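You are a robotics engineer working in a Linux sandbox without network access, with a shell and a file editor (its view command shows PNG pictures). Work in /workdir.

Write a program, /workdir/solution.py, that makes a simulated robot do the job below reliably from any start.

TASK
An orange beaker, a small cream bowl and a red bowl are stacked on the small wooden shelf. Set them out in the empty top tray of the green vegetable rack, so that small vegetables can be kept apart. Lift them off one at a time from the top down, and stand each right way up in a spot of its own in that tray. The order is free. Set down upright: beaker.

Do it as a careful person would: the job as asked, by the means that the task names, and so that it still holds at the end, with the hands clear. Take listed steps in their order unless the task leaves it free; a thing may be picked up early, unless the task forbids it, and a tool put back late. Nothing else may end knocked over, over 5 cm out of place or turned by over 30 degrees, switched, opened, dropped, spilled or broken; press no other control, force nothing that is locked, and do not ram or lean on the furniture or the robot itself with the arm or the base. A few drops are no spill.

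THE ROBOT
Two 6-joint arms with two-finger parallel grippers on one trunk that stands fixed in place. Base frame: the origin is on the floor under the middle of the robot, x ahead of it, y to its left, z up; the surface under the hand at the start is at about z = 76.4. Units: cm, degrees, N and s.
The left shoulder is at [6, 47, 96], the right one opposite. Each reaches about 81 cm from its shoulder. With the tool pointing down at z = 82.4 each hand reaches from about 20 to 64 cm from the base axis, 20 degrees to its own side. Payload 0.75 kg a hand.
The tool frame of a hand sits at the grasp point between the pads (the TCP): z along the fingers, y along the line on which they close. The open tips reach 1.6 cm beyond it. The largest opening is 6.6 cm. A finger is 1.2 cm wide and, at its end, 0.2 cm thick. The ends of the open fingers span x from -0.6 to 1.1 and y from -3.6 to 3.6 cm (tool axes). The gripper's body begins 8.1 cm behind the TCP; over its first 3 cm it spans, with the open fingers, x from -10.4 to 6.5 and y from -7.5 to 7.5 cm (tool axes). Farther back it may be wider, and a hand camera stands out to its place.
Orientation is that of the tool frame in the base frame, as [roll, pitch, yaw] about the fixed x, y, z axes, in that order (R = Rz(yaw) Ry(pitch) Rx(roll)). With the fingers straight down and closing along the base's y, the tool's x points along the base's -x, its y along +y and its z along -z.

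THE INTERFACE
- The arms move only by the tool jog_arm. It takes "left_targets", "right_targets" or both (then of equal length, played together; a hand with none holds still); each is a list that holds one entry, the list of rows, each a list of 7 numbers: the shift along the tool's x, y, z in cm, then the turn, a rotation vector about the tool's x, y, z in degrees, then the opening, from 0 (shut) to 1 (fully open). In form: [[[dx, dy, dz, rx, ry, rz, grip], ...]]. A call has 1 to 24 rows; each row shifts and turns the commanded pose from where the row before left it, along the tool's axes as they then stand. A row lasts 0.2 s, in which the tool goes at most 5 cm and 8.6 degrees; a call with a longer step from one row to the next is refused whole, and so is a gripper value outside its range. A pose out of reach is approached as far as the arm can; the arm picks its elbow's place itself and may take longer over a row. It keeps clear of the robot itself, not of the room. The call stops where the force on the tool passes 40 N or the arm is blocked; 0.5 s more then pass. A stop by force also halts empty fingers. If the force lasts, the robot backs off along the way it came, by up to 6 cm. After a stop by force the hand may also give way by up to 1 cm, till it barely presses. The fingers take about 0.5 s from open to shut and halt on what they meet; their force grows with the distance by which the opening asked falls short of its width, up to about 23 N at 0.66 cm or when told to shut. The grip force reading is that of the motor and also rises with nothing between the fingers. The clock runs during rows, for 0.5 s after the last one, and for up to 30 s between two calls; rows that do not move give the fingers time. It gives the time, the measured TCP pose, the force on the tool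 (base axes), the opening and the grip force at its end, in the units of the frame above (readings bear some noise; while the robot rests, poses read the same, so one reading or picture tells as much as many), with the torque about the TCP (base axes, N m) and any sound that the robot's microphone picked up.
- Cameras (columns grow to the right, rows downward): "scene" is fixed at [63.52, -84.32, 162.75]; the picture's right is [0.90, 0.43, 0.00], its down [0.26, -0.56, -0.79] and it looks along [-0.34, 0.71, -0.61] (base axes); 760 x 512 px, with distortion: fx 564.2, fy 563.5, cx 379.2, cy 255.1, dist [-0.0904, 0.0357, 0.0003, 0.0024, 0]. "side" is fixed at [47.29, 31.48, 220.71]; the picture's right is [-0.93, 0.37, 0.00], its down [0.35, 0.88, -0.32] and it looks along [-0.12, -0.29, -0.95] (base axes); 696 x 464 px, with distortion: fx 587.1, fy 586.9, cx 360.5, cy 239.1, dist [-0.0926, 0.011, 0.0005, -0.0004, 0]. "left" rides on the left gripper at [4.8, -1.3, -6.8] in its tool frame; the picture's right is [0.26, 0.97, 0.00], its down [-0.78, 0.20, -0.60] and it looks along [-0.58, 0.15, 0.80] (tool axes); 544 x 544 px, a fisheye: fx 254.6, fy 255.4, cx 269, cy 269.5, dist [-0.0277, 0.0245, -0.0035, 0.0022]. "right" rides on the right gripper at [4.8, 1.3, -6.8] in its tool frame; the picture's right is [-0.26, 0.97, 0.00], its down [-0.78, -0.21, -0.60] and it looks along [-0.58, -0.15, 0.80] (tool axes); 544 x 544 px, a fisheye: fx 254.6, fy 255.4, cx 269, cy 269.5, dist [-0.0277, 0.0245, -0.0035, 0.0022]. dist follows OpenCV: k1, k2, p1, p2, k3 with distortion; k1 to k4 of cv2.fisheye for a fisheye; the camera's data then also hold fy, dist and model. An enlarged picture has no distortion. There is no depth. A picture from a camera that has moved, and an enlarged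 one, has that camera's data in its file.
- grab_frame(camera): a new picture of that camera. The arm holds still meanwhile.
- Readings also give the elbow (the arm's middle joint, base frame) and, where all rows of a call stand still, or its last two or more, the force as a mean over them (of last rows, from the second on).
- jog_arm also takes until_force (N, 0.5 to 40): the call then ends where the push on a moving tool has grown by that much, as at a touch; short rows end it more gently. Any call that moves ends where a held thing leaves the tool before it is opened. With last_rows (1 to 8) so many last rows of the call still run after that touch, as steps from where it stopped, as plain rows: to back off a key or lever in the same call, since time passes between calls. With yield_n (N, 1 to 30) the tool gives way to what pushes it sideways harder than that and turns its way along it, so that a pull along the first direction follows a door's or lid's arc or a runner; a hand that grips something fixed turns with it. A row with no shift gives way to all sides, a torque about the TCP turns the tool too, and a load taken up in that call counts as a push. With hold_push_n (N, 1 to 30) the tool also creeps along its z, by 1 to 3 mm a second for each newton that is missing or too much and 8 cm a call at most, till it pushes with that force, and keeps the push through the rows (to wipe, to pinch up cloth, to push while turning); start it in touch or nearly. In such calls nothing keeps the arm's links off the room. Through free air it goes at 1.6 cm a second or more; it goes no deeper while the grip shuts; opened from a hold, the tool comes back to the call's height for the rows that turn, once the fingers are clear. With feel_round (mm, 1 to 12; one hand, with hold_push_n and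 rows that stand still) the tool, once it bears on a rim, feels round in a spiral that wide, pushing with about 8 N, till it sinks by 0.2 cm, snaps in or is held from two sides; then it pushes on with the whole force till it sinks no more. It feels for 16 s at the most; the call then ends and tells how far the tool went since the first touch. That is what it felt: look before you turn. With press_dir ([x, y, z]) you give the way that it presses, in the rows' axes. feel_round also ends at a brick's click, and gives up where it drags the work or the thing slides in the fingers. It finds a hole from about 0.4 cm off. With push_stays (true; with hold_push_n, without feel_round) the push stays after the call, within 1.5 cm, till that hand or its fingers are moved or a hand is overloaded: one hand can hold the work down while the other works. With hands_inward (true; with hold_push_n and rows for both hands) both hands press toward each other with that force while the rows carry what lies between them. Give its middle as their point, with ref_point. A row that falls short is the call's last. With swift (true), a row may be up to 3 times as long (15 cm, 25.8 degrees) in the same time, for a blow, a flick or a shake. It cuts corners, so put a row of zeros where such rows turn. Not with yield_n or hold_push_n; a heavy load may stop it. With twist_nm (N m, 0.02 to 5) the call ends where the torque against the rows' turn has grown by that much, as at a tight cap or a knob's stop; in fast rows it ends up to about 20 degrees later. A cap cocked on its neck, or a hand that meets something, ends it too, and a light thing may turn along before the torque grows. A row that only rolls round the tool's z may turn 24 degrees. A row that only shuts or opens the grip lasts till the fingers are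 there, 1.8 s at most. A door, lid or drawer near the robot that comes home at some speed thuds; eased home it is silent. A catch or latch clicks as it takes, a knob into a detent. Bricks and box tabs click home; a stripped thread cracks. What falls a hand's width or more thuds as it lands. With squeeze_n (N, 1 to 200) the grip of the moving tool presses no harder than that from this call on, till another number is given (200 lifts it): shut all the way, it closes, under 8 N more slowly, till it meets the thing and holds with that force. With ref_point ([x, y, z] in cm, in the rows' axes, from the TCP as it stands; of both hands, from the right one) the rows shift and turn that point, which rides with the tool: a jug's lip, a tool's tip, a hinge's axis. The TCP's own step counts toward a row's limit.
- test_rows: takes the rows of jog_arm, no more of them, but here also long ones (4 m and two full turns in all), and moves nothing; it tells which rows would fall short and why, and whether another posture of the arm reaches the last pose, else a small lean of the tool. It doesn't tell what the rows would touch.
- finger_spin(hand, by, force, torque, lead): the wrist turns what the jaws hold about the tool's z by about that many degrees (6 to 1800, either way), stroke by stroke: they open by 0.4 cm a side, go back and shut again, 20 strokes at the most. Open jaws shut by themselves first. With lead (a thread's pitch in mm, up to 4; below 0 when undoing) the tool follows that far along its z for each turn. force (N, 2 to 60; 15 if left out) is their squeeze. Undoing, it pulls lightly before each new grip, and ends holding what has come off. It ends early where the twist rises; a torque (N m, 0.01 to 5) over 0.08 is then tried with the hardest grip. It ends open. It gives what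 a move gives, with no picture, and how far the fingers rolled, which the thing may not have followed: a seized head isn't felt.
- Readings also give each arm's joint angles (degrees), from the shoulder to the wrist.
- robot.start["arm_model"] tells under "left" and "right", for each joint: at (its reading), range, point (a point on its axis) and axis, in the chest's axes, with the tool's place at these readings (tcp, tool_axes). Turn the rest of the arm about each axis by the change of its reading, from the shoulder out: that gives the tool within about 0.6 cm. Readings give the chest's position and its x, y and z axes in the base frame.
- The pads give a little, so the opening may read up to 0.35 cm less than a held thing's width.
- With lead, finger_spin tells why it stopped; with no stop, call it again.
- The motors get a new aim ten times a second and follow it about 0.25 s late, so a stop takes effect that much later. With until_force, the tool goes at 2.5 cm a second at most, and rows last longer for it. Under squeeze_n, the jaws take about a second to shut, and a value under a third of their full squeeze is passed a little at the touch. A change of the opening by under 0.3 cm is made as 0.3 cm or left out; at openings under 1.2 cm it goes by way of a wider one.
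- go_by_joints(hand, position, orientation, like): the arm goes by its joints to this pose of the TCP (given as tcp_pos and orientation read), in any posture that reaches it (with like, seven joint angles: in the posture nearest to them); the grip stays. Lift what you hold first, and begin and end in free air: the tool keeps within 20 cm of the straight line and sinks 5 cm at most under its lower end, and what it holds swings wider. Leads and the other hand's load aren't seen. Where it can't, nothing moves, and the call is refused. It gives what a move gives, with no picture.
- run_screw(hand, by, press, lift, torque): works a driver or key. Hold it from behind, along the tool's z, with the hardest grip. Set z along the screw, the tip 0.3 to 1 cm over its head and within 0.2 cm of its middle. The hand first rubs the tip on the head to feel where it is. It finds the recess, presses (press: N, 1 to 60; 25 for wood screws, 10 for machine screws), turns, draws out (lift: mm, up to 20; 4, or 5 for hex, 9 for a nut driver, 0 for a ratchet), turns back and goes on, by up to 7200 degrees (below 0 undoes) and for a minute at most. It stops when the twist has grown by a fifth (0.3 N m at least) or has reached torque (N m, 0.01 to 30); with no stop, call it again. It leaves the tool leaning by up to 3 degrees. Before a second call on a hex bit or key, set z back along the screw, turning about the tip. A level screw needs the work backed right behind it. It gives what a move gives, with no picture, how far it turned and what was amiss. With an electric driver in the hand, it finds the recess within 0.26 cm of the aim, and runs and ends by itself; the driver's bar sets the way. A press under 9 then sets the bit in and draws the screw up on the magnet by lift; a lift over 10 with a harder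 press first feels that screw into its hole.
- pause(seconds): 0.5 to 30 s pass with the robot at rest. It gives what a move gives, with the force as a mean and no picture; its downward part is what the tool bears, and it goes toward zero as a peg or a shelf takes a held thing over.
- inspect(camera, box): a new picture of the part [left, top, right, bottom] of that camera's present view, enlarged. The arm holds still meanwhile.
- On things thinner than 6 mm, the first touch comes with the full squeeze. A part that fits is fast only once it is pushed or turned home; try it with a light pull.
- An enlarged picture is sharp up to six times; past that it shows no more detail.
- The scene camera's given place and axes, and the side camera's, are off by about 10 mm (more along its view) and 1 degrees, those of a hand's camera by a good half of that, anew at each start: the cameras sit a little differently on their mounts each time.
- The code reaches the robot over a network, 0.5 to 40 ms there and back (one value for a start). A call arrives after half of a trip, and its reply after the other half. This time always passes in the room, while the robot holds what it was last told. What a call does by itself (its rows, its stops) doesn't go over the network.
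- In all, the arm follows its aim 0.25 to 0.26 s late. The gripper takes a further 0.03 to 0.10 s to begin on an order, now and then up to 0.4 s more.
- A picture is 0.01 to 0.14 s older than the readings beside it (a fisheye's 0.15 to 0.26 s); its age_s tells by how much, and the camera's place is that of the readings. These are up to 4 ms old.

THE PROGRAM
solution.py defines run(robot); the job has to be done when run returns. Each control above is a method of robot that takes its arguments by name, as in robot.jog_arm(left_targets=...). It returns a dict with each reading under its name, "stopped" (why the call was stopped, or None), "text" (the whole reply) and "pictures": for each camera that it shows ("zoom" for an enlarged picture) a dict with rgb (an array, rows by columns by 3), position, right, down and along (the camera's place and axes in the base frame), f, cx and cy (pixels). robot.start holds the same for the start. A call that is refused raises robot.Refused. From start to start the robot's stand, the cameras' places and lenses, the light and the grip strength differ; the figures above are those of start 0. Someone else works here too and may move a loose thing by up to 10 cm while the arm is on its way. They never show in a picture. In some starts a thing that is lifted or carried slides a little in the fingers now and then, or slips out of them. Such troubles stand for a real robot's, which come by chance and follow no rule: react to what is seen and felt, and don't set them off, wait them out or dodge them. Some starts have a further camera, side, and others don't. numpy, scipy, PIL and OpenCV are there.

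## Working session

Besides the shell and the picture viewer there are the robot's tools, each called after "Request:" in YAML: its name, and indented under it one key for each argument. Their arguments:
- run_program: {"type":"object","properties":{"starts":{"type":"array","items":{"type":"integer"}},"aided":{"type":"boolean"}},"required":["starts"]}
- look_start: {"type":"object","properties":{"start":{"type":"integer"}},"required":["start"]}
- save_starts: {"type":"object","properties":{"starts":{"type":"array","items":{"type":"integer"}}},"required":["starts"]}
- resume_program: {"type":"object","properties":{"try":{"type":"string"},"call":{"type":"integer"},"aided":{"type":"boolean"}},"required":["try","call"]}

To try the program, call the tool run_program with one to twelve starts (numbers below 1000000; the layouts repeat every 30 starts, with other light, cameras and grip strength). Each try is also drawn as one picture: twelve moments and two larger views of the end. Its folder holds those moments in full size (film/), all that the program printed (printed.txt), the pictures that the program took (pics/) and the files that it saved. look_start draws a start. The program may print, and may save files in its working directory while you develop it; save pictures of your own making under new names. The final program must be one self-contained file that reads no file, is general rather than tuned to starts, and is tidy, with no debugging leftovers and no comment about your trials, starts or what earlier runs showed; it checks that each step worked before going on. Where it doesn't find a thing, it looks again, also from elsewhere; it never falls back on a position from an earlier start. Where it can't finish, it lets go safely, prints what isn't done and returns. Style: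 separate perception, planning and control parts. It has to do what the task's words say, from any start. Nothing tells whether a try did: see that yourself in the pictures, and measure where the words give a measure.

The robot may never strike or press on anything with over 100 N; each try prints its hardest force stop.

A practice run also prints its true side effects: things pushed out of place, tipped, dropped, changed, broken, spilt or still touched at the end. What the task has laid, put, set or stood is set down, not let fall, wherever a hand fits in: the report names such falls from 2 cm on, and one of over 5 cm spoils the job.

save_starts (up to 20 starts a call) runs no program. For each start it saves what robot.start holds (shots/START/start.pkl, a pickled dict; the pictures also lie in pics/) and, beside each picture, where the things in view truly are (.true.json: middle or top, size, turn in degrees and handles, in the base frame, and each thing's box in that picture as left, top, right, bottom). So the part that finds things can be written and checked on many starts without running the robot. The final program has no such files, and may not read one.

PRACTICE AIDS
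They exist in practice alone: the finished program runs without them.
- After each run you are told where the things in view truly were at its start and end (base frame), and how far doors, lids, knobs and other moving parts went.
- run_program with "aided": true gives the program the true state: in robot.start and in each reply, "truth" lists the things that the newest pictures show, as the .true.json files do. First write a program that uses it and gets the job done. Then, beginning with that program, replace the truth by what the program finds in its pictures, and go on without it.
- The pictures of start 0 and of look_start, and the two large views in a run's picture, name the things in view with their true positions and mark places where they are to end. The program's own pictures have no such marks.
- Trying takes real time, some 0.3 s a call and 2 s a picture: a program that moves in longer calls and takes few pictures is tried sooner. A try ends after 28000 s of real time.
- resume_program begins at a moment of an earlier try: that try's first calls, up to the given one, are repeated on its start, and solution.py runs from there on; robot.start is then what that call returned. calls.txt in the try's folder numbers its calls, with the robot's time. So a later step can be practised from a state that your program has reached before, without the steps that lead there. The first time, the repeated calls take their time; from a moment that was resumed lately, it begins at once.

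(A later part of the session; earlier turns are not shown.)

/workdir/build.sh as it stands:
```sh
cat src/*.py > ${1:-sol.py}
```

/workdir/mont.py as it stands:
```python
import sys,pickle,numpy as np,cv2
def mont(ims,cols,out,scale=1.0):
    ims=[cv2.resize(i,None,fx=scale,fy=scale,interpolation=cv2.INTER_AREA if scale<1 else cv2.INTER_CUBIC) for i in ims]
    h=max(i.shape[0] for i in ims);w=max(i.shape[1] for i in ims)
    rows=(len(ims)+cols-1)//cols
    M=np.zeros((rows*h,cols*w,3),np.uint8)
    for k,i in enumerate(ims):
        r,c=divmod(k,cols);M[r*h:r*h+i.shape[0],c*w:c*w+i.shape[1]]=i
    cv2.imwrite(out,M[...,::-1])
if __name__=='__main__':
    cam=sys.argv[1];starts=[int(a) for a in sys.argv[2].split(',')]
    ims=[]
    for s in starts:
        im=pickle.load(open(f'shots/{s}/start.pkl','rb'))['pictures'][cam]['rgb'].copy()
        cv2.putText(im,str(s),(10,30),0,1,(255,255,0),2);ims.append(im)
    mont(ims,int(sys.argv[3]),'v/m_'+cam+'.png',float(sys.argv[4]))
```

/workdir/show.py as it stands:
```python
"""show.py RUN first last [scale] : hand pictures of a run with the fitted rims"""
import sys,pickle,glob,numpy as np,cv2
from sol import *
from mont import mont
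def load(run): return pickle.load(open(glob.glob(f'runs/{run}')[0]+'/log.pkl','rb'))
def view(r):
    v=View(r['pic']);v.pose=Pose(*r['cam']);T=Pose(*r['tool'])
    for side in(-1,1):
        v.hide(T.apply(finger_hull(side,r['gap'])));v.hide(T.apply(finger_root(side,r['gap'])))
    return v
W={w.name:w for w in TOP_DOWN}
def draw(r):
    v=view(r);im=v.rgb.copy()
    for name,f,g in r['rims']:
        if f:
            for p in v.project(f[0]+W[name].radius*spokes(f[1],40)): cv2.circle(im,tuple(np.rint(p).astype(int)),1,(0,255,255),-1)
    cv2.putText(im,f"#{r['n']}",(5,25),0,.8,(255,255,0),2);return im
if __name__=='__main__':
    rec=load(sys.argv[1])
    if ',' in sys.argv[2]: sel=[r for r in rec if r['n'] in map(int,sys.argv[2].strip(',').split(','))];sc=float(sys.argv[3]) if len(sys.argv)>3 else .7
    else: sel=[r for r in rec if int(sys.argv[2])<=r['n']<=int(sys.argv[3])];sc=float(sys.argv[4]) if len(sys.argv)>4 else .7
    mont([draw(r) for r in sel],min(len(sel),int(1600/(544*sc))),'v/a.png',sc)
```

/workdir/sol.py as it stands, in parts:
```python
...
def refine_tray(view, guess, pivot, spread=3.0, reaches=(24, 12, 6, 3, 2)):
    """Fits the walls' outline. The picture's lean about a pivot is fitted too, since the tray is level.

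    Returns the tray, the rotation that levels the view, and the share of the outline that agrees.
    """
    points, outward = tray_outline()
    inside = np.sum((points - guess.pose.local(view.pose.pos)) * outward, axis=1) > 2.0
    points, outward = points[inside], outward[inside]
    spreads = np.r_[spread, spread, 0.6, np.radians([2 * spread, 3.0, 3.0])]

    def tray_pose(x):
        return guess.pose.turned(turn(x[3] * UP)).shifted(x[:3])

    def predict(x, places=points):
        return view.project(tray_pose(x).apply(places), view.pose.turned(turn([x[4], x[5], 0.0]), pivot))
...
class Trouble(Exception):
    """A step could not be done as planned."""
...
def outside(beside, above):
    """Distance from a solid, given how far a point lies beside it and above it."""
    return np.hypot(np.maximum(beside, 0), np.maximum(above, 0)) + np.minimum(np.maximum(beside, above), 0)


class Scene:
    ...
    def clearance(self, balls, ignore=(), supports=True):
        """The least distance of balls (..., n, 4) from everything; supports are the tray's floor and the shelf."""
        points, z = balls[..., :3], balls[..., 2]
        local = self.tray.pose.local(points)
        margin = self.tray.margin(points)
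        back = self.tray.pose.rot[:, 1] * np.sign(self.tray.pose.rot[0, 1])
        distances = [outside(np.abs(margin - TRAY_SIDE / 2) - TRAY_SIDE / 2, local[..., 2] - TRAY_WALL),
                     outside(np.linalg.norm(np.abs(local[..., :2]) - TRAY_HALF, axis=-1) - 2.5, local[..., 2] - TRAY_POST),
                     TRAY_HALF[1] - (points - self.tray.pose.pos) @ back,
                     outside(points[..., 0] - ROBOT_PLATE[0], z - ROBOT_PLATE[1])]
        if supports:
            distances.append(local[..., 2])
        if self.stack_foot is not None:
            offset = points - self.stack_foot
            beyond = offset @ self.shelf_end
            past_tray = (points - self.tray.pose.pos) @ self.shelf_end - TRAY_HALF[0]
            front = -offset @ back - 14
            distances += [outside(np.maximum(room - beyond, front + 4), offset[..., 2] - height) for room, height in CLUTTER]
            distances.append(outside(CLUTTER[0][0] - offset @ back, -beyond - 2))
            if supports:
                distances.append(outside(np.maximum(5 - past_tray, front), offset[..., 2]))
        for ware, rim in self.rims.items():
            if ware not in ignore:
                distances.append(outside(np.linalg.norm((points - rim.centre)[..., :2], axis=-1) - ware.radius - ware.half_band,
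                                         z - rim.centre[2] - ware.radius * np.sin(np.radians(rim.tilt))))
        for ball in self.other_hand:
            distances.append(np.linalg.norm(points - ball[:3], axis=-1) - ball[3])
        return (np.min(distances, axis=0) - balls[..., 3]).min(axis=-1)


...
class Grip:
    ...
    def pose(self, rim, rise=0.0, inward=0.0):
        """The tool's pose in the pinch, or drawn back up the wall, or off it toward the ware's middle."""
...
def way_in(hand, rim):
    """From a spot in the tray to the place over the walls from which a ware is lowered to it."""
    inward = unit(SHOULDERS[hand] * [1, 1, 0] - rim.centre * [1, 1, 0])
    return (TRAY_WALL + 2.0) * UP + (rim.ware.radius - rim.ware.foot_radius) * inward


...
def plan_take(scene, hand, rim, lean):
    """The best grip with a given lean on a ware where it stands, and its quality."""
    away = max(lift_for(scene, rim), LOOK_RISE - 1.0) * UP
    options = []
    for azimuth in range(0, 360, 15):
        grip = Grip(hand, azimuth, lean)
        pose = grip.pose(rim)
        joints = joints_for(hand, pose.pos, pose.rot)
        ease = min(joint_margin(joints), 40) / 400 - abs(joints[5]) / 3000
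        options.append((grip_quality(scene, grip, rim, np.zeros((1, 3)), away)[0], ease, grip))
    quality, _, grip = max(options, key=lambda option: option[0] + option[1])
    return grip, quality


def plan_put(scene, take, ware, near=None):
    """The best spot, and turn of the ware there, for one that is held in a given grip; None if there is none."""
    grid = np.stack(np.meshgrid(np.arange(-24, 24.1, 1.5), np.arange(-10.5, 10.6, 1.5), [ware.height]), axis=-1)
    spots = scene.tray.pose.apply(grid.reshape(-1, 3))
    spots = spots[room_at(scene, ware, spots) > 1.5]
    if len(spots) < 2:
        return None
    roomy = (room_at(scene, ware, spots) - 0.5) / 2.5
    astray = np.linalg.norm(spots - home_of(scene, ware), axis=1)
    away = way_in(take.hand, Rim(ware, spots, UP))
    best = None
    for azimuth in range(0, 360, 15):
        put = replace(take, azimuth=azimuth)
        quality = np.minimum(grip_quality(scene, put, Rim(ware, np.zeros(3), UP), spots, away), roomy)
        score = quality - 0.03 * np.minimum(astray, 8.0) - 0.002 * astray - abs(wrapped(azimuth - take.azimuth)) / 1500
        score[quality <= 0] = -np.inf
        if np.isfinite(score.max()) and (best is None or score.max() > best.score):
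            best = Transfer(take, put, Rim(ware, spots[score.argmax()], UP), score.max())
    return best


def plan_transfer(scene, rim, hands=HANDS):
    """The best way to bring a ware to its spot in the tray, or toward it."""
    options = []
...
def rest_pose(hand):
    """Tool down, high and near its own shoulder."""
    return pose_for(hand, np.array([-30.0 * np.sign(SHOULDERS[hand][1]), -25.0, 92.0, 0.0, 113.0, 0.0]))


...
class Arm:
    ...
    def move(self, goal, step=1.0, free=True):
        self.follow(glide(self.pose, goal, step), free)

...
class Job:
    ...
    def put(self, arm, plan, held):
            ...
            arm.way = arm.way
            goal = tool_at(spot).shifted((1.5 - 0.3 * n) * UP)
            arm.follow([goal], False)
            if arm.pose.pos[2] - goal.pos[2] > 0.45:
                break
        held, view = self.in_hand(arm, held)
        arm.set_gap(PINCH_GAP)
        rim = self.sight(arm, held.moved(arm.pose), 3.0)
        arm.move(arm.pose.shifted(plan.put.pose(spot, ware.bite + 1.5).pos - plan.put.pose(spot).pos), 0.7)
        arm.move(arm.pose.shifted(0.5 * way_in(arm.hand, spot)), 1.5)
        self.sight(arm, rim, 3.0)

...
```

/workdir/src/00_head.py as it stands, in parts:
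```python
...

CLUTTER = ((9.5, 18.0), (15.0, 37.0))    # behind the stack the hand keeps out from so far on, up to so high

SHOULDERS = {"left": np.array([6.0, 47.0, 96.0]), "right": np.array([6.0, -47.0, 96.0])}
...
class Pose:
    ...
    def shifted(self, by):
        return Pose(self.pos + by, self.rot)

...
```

```bash
cd /workdir && python3 - <<'E'
p='/workdir/src/20_planning.py';s=open(p).read()
s=s.replace('''            front = -offset @ back - 14
            distances += [outside(np.maximum(room - beyond, front + 4), offset[..., 2] - height) for room, height in CLUTTER]
            distances.append(outside(CLUTTER[0][0] - offset @ back, -beyond - 2))
''','''            behind = offset @ back
            distances += [outside(np.maximum(room - beyond, -front - behind), offset[..., 2] - height)
                          for room, front, height in CLUTTER]
            distances.append(outside(CLUTTER[0][0] - behind, -beyond - 2))
''').replace("np.maximum(5 - past_tray, front)","np.maximum(5 - past_tray, -14 - behind)")
s=s.replace("-30.0 * np.sign(SHOULDERS[hand][1]), -25.0, 92.0, 0.0, 113.0, 0.0","-35.0 * np.sign(SHOULDERS[hand][1]), -27.0, 95.0, 0.0, 112.0, 0.0")
s=s.replace('''    options = []
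    for hand in hands:
        for lean in range(-40, 41, 10):
            take, quality = plan_take(scene, hand, rim, lean)
            transfer = plan_put(scene, take, rim.ware) if quality > 0 else None
            if transfer:
                options.append(replace(transfer, score=transfer.score + quality - 0.4 * (lean / 40) ** 2))
    if not options:
        raise Trouble(f"no hand can bring the {rim.ware.name} to a free spot")
    return max(options, key=lambda option: option.score)
''','''    best = None
    for lean in sorted(range(-40, 41, 10), key=abs):
        for hand in hands:
            take, quality = plan_take(scene, hand, rim, lean)
            credit = quality - 0.4 * (lean / 40) ** 2
            if quality > 0 and (best is None or credit + 0.95 > best.score):
                transfer = plan_put(scene, take, rim.ware)
                if transfer and (best is None or transfer.score + credit > best.score):
                    best = replace(transfer, score=transfer.score + credit)
    if best is None:
        raise Trouble(f"no hand can bring the {rim.ware.name} to a free spot")
    return best
''')
open(p,'w').write(s)
p='/workdir/src/00_head.py';s=open(p).read()
s=s.replace("CLUTTER = ((9.5, 18.0), (15.0, 37.0))","CLUTTER = ((9.5, 10.0, 18.0), (15.0, 7.0, 37.0))")
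open(p,'w').write(s)
p='/workdir/src/40_job.py';s=open(p).read()
s=s.replace('''        arm.move(arm.pose.shifted(plan.put.pose(spot, ware.bite + 1.5).pos - plan.put.pose(spot).pos), 0.7)
        arm.move(arm.pose.shifted(0.5 * way_in(arm.hand, spot)), 1.5)
''','''        arm.move(Pose(plan.put.pose(rim, ware.bite + 2.5).pos, arm.pose.rot), 0.7)
''')
open(p,'w').write(s)
p='/workdir/src/12_tray.py';s=open(p).read()
s=s.replace("axis=1) > 2.0","axis=1) > 0.5")
open(p,'w').write(s)
E
sh build.sh; wc -l sol.py src/*; cat > lg.sh <<'E'
# lg.sh RUN [pattern] : compact log
grep -v '^        err' runs/$1/log.txt | sed -e 's/  */ /g' -e 's/\[ /[/g' -e 's/ \[[0-9. ]*\]$//' | cut -c1-${2:-190}
E
```

```text
  1186 sol.py
   198 src/00_head.py
   312 src/10_perception.py
    66 src/12_tray.py
   326 src/20_planning.py
    99 src/30_control.py
   185 src/40_job.py
  2372 total
```

Request:
run_program:
  starts: [4,0]
  aided: true

```text
start 4: the program ran to its end; ended at 92 s after 78 calls; force stops 0; side effects: none; picture: runs/009_start4/film.png
truly, at the start (base frame, cm): beaker middle [39.0, 23.0, 92.9], turned -90.0 degrees; top vegetable tray top [42.0, -21.0, 76.4], turned -90.0 degrees; enamel bowl middle [39.0, 23.0, 90.0], turned -90.0 degrees; enamel bowl middle [39.0, 23.0, 89.5], turned -90.0 degrees; kitchen light switch middle [57.8, 20.0, 130.0], turned to 50.0 degrees (shut 0.0, open 50.0); meter key enter middle [53.6, 32.5, 125.4], slid to -0.0 (shut 0.0, open 0.3); meter key nine middle [53.6, 32.5, 129.1], slid to -0.0 (shut 0.0, open 0.3); meter key zero middle [53.6, 36.0, 125.4], slid to -0.0 (shut 0.0, open 0.3); rechargeable lantern middle [54.5, 30.5, 96.4], turned -90.0 degrees; rechargeable lantern middle [42.0, 46.0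, 111.8], turned -90.0 degrees; meter key six middle [53.6, 32.5, 132.8], slid to -0.0 (shut 0.0, open 0.3); meter key three middle [53.6, 32.5, 136.5], slid to -0.0 (shut 0.0, open 0.3); galley light switch middle [57.8, 20.0, 142.0], turned to 50.0 degrees (shut 0.0, open 50.0); meter key two middle [53.6, 36.0, 136.5], slid to -0.0 (shut 0.0, open 0.3)
truly, at the end (base frame, cm): beaker middle [41.5, -37.4, 81.4], turned -87.0 degrees; top vegetable tray top [42.0, -21.0, 76.4], turned -90.0 degrees; enamel bowl middle [40.0, 23.1, 90.0], turned -93.0 degrees; enamel bowl middle [40.8, 23.2, 89.5], turned -94.0 degrees; green lantern button middle [50.1, 30.5, 89.5], slid to -0.0 (shut 0.0, open 0.3); rechargeable lantern middle [54.5, 30.5, 96.4], turned -90.0 degrees; rechargeable lantern middle [42.0, 46.0, 111.8], turned -90.0 degrees; meter key enter middle [53.6, 32.5, 125.4], slid to -0.0 (shut 0.0, open 0.3); meter key nine middle [53.6, 32.5, 129.1], slid to -0.0 (shut 0.0, open 0.3); kitchen light switch middle [57.8, 20.0, 130.0], turned to 50.0 degrees (shut 0.0, open 50.0); meter key six middle [53.6, 32.5, 132.8], slid to -0.0 (shut 0.0, open 0.3); meter key three middle [53.6, 32.5, 136.5], slid to -0.0 (shut 0.0, open 0.3); meter key two middle [53.6, 36.0, 136.5], slid to -0.0 (shut 0.0, open 0.3)
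truly, parts that move: kitchen light switch turns from 0 (shut) to 50 (open) degrees: 50 at the start, 50 to 50 on the way, 50 at the end; meter key enter slides from 0 (shut) to 3 (open) mm: -0 at the start, -0 to -0 on the way, -0 at the end; meter key nine slides from 0 (shut) to 3 (open) mm: -0 at the start, -0 to -0 on the way, -0 at the end; meter key zero slides from 0 (shut) to 3 (open) mm: -0 at the start, -0 to -0 on the way, -0 at the end; meter key six slides from 0 (shut) to 3 (open) mm: -0 at the start, -0 to -0 on the way, -0 at the end; meter key three slides from 0 (shut) to 3 (open) mm: -0 at the start, -0 to -0 on the way, -0 at the end; galley light switch turns from 0 (shut) to 50 (open) degrees: 50 at the start, 50 to 50 on the way, 50 at the end; meter key two slides from 0 (shut) to 3 (open) mm: -0 at the start, -0 to -0 on the way, -0 at the end
EXC Trouble('not in the hand')

start 0: the program ran to its end; ended at 11 s after 5 calls; force stops 0; side effects: none; picture: runs/009_start0/film.png
truly, at the start (base frame, cm): beaker middle [39.0, 13.0, 92.9], turned -90.0 degrees; top vegetable tray top [42.0, -31.0, 76.4], turned -90.0 degrees; enamel bowl middle [39.0, 13.0, 90.0], turned -90.0 degrees; enamel bowl middle [39.0, 13.0, 89.5], turned -90.0 degrees; orange lantern button middle [37.6, 36.0, 104.9], slid to -0.0 (shut 0.0, open 0.3); meter key enter middle [53.6, 22.5, 125.4], slid to -0.0 (shut 0.0, open 0.3); rechargeable lantern middle [42.0, 36.0, 111.8], turned -90.0 degrees; meter key nine middle [53.6, 22.5, 129.1], slid to -0.0 (shut 0.0, open 0.3); meter key zero middle [53.6, 26.0, 125.4], slid to -0.0 (shut 0.0, open 0.3); kitchen light switch middle [57.8, 10.0, 130.0], turned to 50.0 degrees (shut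 0.0, open 50.0); green lantern button middle [50.1, 20.5, 89.5], slid to -0.0 (shut 0.0, open 0.3); rechargeable lantern middle [54.5, 20.5, 96.4], turned -90.0 degrees; meter key eight middle [53.6, 26.0, 129.1], slid to -0.0 (shut 0.0, open 0.3); meter key six middle [53.6, 22.5, 132.8], slid to -0.0 (shut 0.0, open 0.3); meter key clear middle [53.6, 29.5, 125.4], slid to -0.0 (shut 0.0, open 0.3); meter key five middle [53.6, 26.0, 132.8], slid to -0.0 (shut 0.0, open 0.3)
truly, at the end (base frame, cm): beaker middle [39.0, 13.0, 92.9], turned -90.0 degrees; top vegetable tray top [42.0, -31.0, 76.4], turned -90.0 degrees; enamel bowl middle [39.0, 13.0, 90.0], turned -90.0 degrees; enamel bowl middle [39.0, 13.0, 89.5], turned -90.0 degrees; orange lantern button middle [37.6, 36.0, 104.9], slid to -0.0 (shut 0.0, open 0.3); rechargeable lantern middle [42.0, 36.0, 111.8], turned -90.0 degrees; battery charge switch middle [31.8, 51.0, 93.0], turned to -0.0 degrees (shut 0.0, open 50.0); backup power switch middle [31.8, 57.0, 93.0], turned to -0.0 degrees (shut 0.0, open 50.0); meter key clear middle [53.6, 29.5, 125.4], slid to -0.0 (shut 0.0, open 0.3); meter key zero middle [53.6, 26.0, 125.4], slid to -0.0 (shut 0.0, open 0.3); meter key seven middle [53.6, 29.5, 129.1], slid to -0.0 (shut 0.0, open 0.3); meter key eight middle [53.6, 26.0, 129.1], slid to -0.0 (shut 0.0, open 0.3); meter key enter middle [53.6, 22.5, 125.4], slid to -0.0 (shut 0.0, open 0.3); meter key four middle [53.6, 29.5, 132.8], slid to -0.0 (shut 0.0, open 0.3); meter key nine middle [53.6, 22.5, 129.1], slid to -0.0 (shut 0.0, open 0.3); meter key five middle [53.6, 26.0, 132.8], slid to -0.0 (shut 0.0, open 0.3)
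truly, parts that move: orange lantern button slides from 0 (shut) to 3 (open) mm: -0 at the start, -0 to -0 on the way, -0 at the end; meter key enter slides from 0 (shut) to 3 (open) mm: -0 at the start, -0 to -0 on the way, -0 at the end; meter key nine slides from 0 (shut) to 3 (open) mm: -0 at the start, -0 to -0 on the way, -0 at the end; meter key zero slides from 0 (shut) to 3 (open) mm: -0 at the start, -0 to -0 on the way, -0 at the end; kitchen light switch turns from 0 (shut) to 50 (open) degrees: 50 at the start, 50 to 50 on the way, 50 at the end; green lantern button slides from 0 (shut) to 3 (open) mm: -0 at the start, -0 to -0 on the way, -0 at the end; meter key eight slides from 0 (shut) to 3 (open) mm: -0 at the start, -0 to -0 on the way, -0 at the end; meter key six slides from 0 (shut) to 3 (open) mm: -0 at the start, -0 to -0 on the way, -0 at the end
EXC Trouble('the right hand has no free way')
```

```bash
cd /workdir && sh lg.sh 009_start4 | sed -n '/right., azimuth/,$p' | grep -v grab_frame | head -90; sh lg.sh 009_start0 | head -14; python3 show.py 009_start4 60 80
```

```text
PLAN beaker Grip(hand='right', azimuth=195, lean=0) 195 [41.29 -38.32 86.32] 2.0
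 #29 t37 left rows 20 p [21.21 36.36 117. ] gap 6.56 gf 0.1 F [1.3 -3. -6.4] 
 #30 t42 right rows 20 p [31.96 -2.51 92.68] gap 2.2 gf 0.0 F [-8. -16.9 -0.5] 
 RIM beaker [35.81 -1.41 86.5 ] tilt 4.0 sup 0.98 ext 0.73 tool [-0.11 -3.62 6.46] [-0.03 -0.01 -1. ] true [35.5 -2.5 81.4]
 #32 t44 right rows 5 p [31.88 -1.79 89.13] gap 2.2 gf 0.0 F [1.1 2. 4.4] 
 #33 t44 right rows 2 p [31.84 -2.02 88.85] gap 2.2 gf 0.0 F [3.4 4.2 4.7] 
 #34 t46 right rows 2 p [31.87 -1.72 89.18] gap 2.2 gf 0.2 F [-5.5 -8.7 0.5] 
 #35 t46 right rows 2 p [31.84 -2.21 88.8 ] gap 2.2 gf 0.0 F [10.5 20.7 -0.4] 
 #36 t47 right rows 2 p [32.05 -1.81 89.39] gap 2.2 gf 0.1 F [-8.4 -18.5 -1.7] 
 RIM beaker [35.44 -1.34 86.58] tilt 4.0 sup 0.94 ext 0.70 tool [0.35 -3.03 3.25] [-0. -0.08 -1. ] true [35.5 -2.5 81.4]
 #38 t48 right rows 2 p [31.55 -1.71 89.17] gap 2.2 gf 0.0 F [10.6 17.7 0. ] 
 #39 t49 right rows 2 p [31.55 -1.89 88.95] gap 2.2 gf 0.1 F [10.1 19.5 -0.7] 
 #40 t50 right rows 2 p [31.51 -1.85 89.06] gap 2.2 gf 0.1 F [1.4 0.6 -7.3] 
 RIM beaker [35.4 -1.3 86.61] tilt 4.3 sup 0.94 ext 0.67 tool [0.4 -3.58 2.96] [-0.01 -0.07 -1. ] true [35.5 -2.5 81.4]
 #42 t52 right rows 5 p [31.69 -1.58 87.85] gap 2.2 gf 0.0 F [0.3 4.5 5.8] 
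 #43 t53 right rows 5 p [32.06 -1.89 85.99] gap 2.2 gf 0.1 F [1.7 3.9 6. ] 
 RIM beaker [35.08 -1.43 86.49] tilt 4.5 sup 0.86 ext 0.51 tool [0.36 -3.14 -0.06] [-0.03 -0.09 -1. ] true [35.5 -2.5 81.4]
 #45 t54 right rows 2 p [32.07 -1.9 85.95] gap 0.32 gf 29.3 F [-4.5 -6.6 3. ] 
 RIM beaker [35.27 -1.44 86.51] tilt 4.3 sup 0.93 ext 0.43 tool [0.39 -3.32 -0.1 ] [-0.03 -0.09 -1. ] true [35.7 -2.5 81.4]
 #47 t56 right rows 5 p [31.93 -2.08 87.89] gap 0.32 gf 29.3 F [-0.7 -0.7 -9.4] 
 RIM beaker [35.19 -1.68 88.38] tilt 3.3 sup 0.86 ext 0.40 tool [0.44 -3.35 -0.06] [-0.01 -0.11 -0.99] true [35.5 -2.8 83.3]
 #49 t61 right rows 20 p [37.83 -38.46 88.83] gap 0.32 gf 29.0 F [12.8 5.1 -2.6] 
 RIM beaker [41.1 -38.06 89.26] tilt 0.5 sup 0.86 ext 0.40 tool [0.45 -3.36 -0.02] [-0.02 -0.12 -0.99] true [41.1 -37.6 83.9]
 TRAY [41.98 -20.51 76.52] 90.9 [3.02 3.2 0. ] 0.09
 #51 t62 right rows 3 p [38.05 -38.69 87.23] gap 0.32 gf 28.9 F [2. 1.8 5.7] 
 RIM beaker [41.33 -38.27 87.58] tilt 0.2 sup 0.86 ext 0.40 tool [0.44 -3.36 0.01] [-0.03 -0.11 -0.99] true [41.3 -37.8 82.3]
 #53 t63 right rows 2 p [37.99 -38.71 87.22] gap 0.32 gf 28.8 F [13.2 4.3 -2.2] 
 #54 t64 right rows 2 p [37.92 -38.76 86.86] gap 0.32 gf 29.2 F [2.2 1. 5.7] 
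 #55 t65 right rows 2 p [37.94 -38.74 86.56] gap 0.32 gf 29.3 F [2.8 1.3 5.7] 
 #56 t66 right rows 2 p [38.05 -38.74 86.49] gap 0.32 gf 28.6 F [1.2 0.2 10.7] 
 #57 t67 right rows 2 p [38.22 -38.71 86.43] gap 0.32 gf 28.9 F [-0.6 -0.4 16.1] 
 RIM beaker [41.54 -38.33 86.95] tilt 2.3 sup 0.91 ext 0.42 tool [0.45 -3.37 -0.09] [0. -0.1 -1. ] true [41.6 -37.9 81.6]
 #59 t68 right rows 2 p [38.03 -38.77 86.01] gap 2.2 gf 0.1 F [1.6 1.2 6.7] 
 RIM beaker [41.25 -37.25 86.75] tilt 6.8 sup 0.84 ext 0.38 tool [-0.66 -3.63 -0.32] [-0.12 -0.05 -0.99] true [41.5 -37.3 81.4]
 #61 t70 right rows 8 p [37.21 -37.71 90.73] gap 2.2 gf 0.1 F [0.1 -1. -10.1] 
 RIM beaker [41.71 -37.43 86.96] tilt 4.7 sup 0.93 ext 0.68 tool [0.95 -3.99 4.27] [-0.09 -0.09 -0.99] true [41.5 -37.4 81.4]
PLAN cream bowl Grip(hand='left', azimuth=210, lean=0) 180 [41.36 -3.82 81.92] 1.7
 #63 t76 right rows 20 p [38.63 -20.52 108.25] gap 6.6 gf 0.1 F [-12.8 -12.3 -10.3] 
 TRAY [41.61 -20.75 76.33] 89.7 [1.18 5.24 0. ] 0.76
 #65 t80 left rows 19 p [33.49 19.43 98.39] gap 1.32 gf 0.1 F [1. -0.7 5.9] 
 RIM cream bowl [38.58 23.58 92.82] tilt 2.4 sup 0.72 ext 0.57 tool [0.98 5.12 6.85] [0.05 0.21 -0.98] true [39. 23. 90.]
 #67 t82 left rows 4 p [33.26 20.11 95.5 ] gap 1.32 gf 0.1 F [9.5 -13.4 0.7] 
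 #68 t83 left rows 2 p [33.35 20.22 95.66] gap 1.32 gf 0.1 F [8.8 -12.3 -0.5] 
 RIM cream bowl [37.69 24.23 93.33] tilt 2.5 sup 0.75 ext 0.57 tool [1.31 5.12 3.48] [-0.01 0.24 -0.97] true [39. 23. 90.]
 #70 t84 left rows 3 p [32.4 20.75 96.15] gap 1.32 gf 0.1 F [9.1 -10.6 -2. ] 
 RIM cream bowl [37.5 24.32 93.28] tilt 2.0 sup 0.77 ext 0.58 tool [0.6 5.41 4.11] [-0.01 0.23 -0.97] true [39. 23. 90.]
 #72 t86 left rows 5 p [32.77 21.03 94.47] gap 1.32 gf 0.2 F [0.8 -1.7 5.2] 
 #73 t87 left rows 4 p [32.83 20.95 93.53] gap 1.28 gf 0.1 F [-2.5 -1.3 9.9] 
 RIM cream bowl [38.5 23.66 93.16] tilt 10.8 sup 0.91 ext 0.57 tool [-0.54 6.04 1.7 ] [-0.01 0.03 -1. ] true [39.4 23.1 90.7]
 #75 t88 left rows 2 p [32.85 20.99 93.29] gap 0.0 gf 22.7 F [-3.1 0.8 7.7] 
 RIM cream bowl [38.99 23.95 92.75] tilt 10.9 sup 1.00 ext 0.46 tool [-0.53 6.55 2.02] [-0. 0.03 -1. ] true [39.5 23.2 90.5]
 #77 t92 left rows 12 p [32.83 21.28 100.08] gap 0.0 gf 22.5 F [1. -0.9 -7.9] 
 RIM cream bowl NONE [40.0, 23.1, 90.0]
Traceback (most recent call last):
 File "/workdir/harness.py", line 50, in run
 try: (main or sol.run)(W)
 ~~~~~~~~~~~~~~~~~^^^
 File "/workdir/sol.py", line 1186, in run
 Job(robot).run()
 ~~~~~~~~~~~~~~^^
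 File "/workdir/sol.py", line 1177, in run
 self.transfer(ware)
 ~~~~~~~~~~~~~^^^^^^
 File "/workdir/sol.py", line 1172, in transfer
 self.put(arm, plan, self.take(arm, plan.take, rim))
 ~~~~~~~~~^^^^^^^^^^^^^^^^^^^^^
 File "/workdir/sol.py", line 1120, in take
 return self.in_hand(arm, held)[0]
 ~~~~~~~~~~~~^^^^^^^^^^^
 File "/workdir/sol.py", line 1126, in in_hand
 raise Trouble("not in the hand")
sol.Trouble: not in the hand

mounts [('left', array([-0.35, -0.09, 0.94]), 0.89), ('right', array([-1.45, -0.58, 0.87]), 0.91)] real s 97
 #1 t3 right rows 6 p [38.02 -29.95 108.2 ] gap 6.6 gf 0.0 F [2.6 2.4 8.5] 
 #2 grab_frame right pic 1
 TRAY [41.63 -31.03 76.35] 87.7 [-0.1 4.41 0. ] 0.78
 #3 t4 left rows 5 p [36.42 10.8 110.36] gap 6.6 gf 0.1 F [12.6 -21.5 11.2] 
 #4 grab_frame left pic 2
PLAN beaker Grip(hand='right', azimuth=300, lean=-40) 330 [40.91 -49.02 86.35] 1.58
 #5 t11 left rows 20 p [21.71 36.18 117.13] gap 6.6 gf 0.1 F [6.1 -6.8 10.3] 
Traceback (most recent call last):
 File "/workdir/harness.py", line 50, in run
 try: (main or sol.run)(W)
 ~~~~~~~~~~~~~~~~~^^^
 File "/workdir/sol.py", line 1186, in run
 Job(robot).run()
 ~~~~~~~~~~~~~~^^
```

View /workdir/v/a.png

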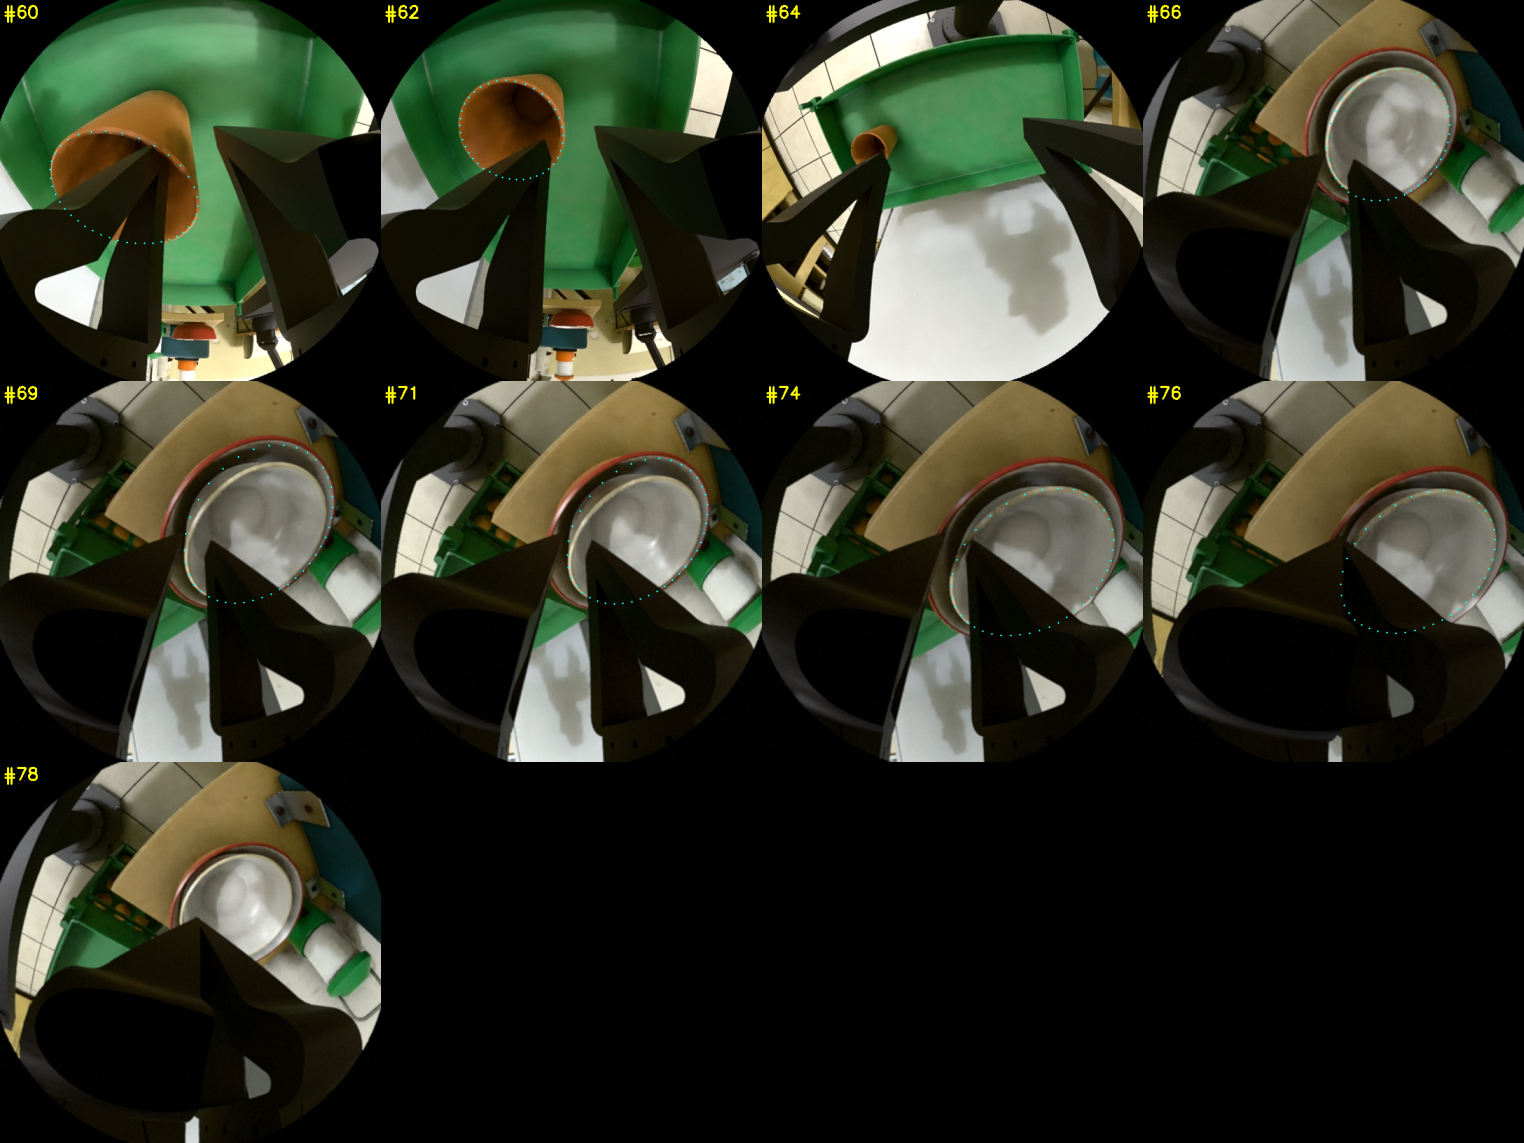

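```bash
cd /workdir && cat > t18.py <<'E'
from show import *
rec=load('009_start4');ims=[]
for r in rec:
    if r['n'] in (66,69): 
        im=r['pic']['rgb'][60:340,210:490];ims.append(im)
out,_=pickle.load(open('runs/005_start3/out.pkl','rb'))
for o in out:
    if o['tag']=='c9': ims.append(o['pic']['rgb'][60:340,170:450])
def feat(im):
    L=cv2.GaussianBlur(np.log(im.astype(np.float32)+15),(0,0),.6);y=(L[...,0]+L[...,1])/2-L[...,2]
    return np.dstack([np.clip(y*400+60,0,255).astype(np.uint8)]*3)
mont(ims+[feat(i) for i in ims],3,'v/a.png',2.0)
E
python3 t18.py
```

```text
(no output)
```

View /workdir/v/a.png

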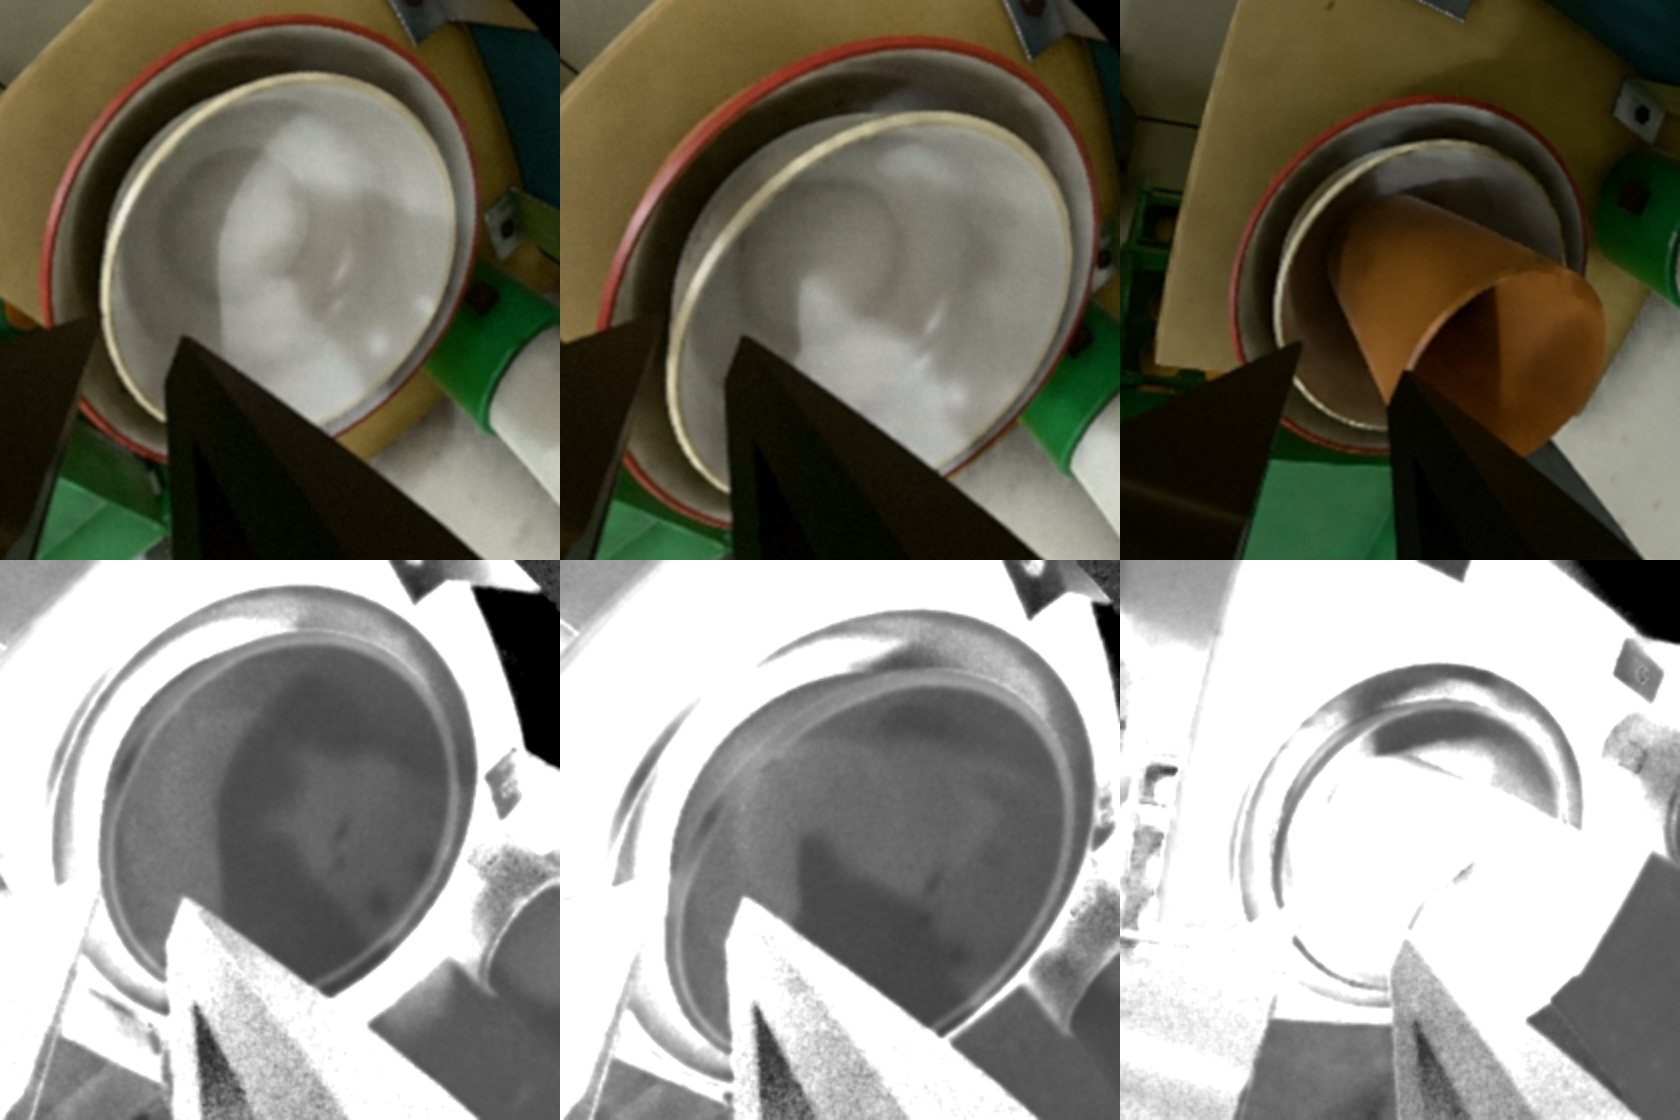

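```bash
cd /workdir && cat > t19.py <<'E'
from show import *
rec=load('009_start4');ims=[]
src=[r['pic']['rgb'][60:340,210:490] for r in rec if r['n'] in (69,)]
for s in (0,3):
    out,_=pickle.load(open(f'runs/005_start{s}/out.pkl','rb'))
    src+=[o['pic']['rgb'][60:340,170:450] for o in out if o['tag']=='c9']
src.append([r['pic']['rgb'][60:340,210:490] for r in rec if r['n']==78][0])
def feat(im,w):
    L=cv2.GaussianBlur(im.astype(np.float32),(0,0),.6);y=L@np.array(w,np.float32)
    th=y-cv2.morphologyEx(y,cv2.MORPH_OPEN,cv2.getStructuringElement(cv2.MORPH_ELLIPSE,(9,9)))
    return np.dstack([np.clip(th/(L.max(-1)+15)*1200,0,255).astype(np.uint8)]*3)
mont(src+[feat(i,w) for w in ((.5,.5,-1),(0,1.2,-1)) for i in src],4,'v/a.png',1.4)
E
python3 t19.py
```

```text
(no output)
```

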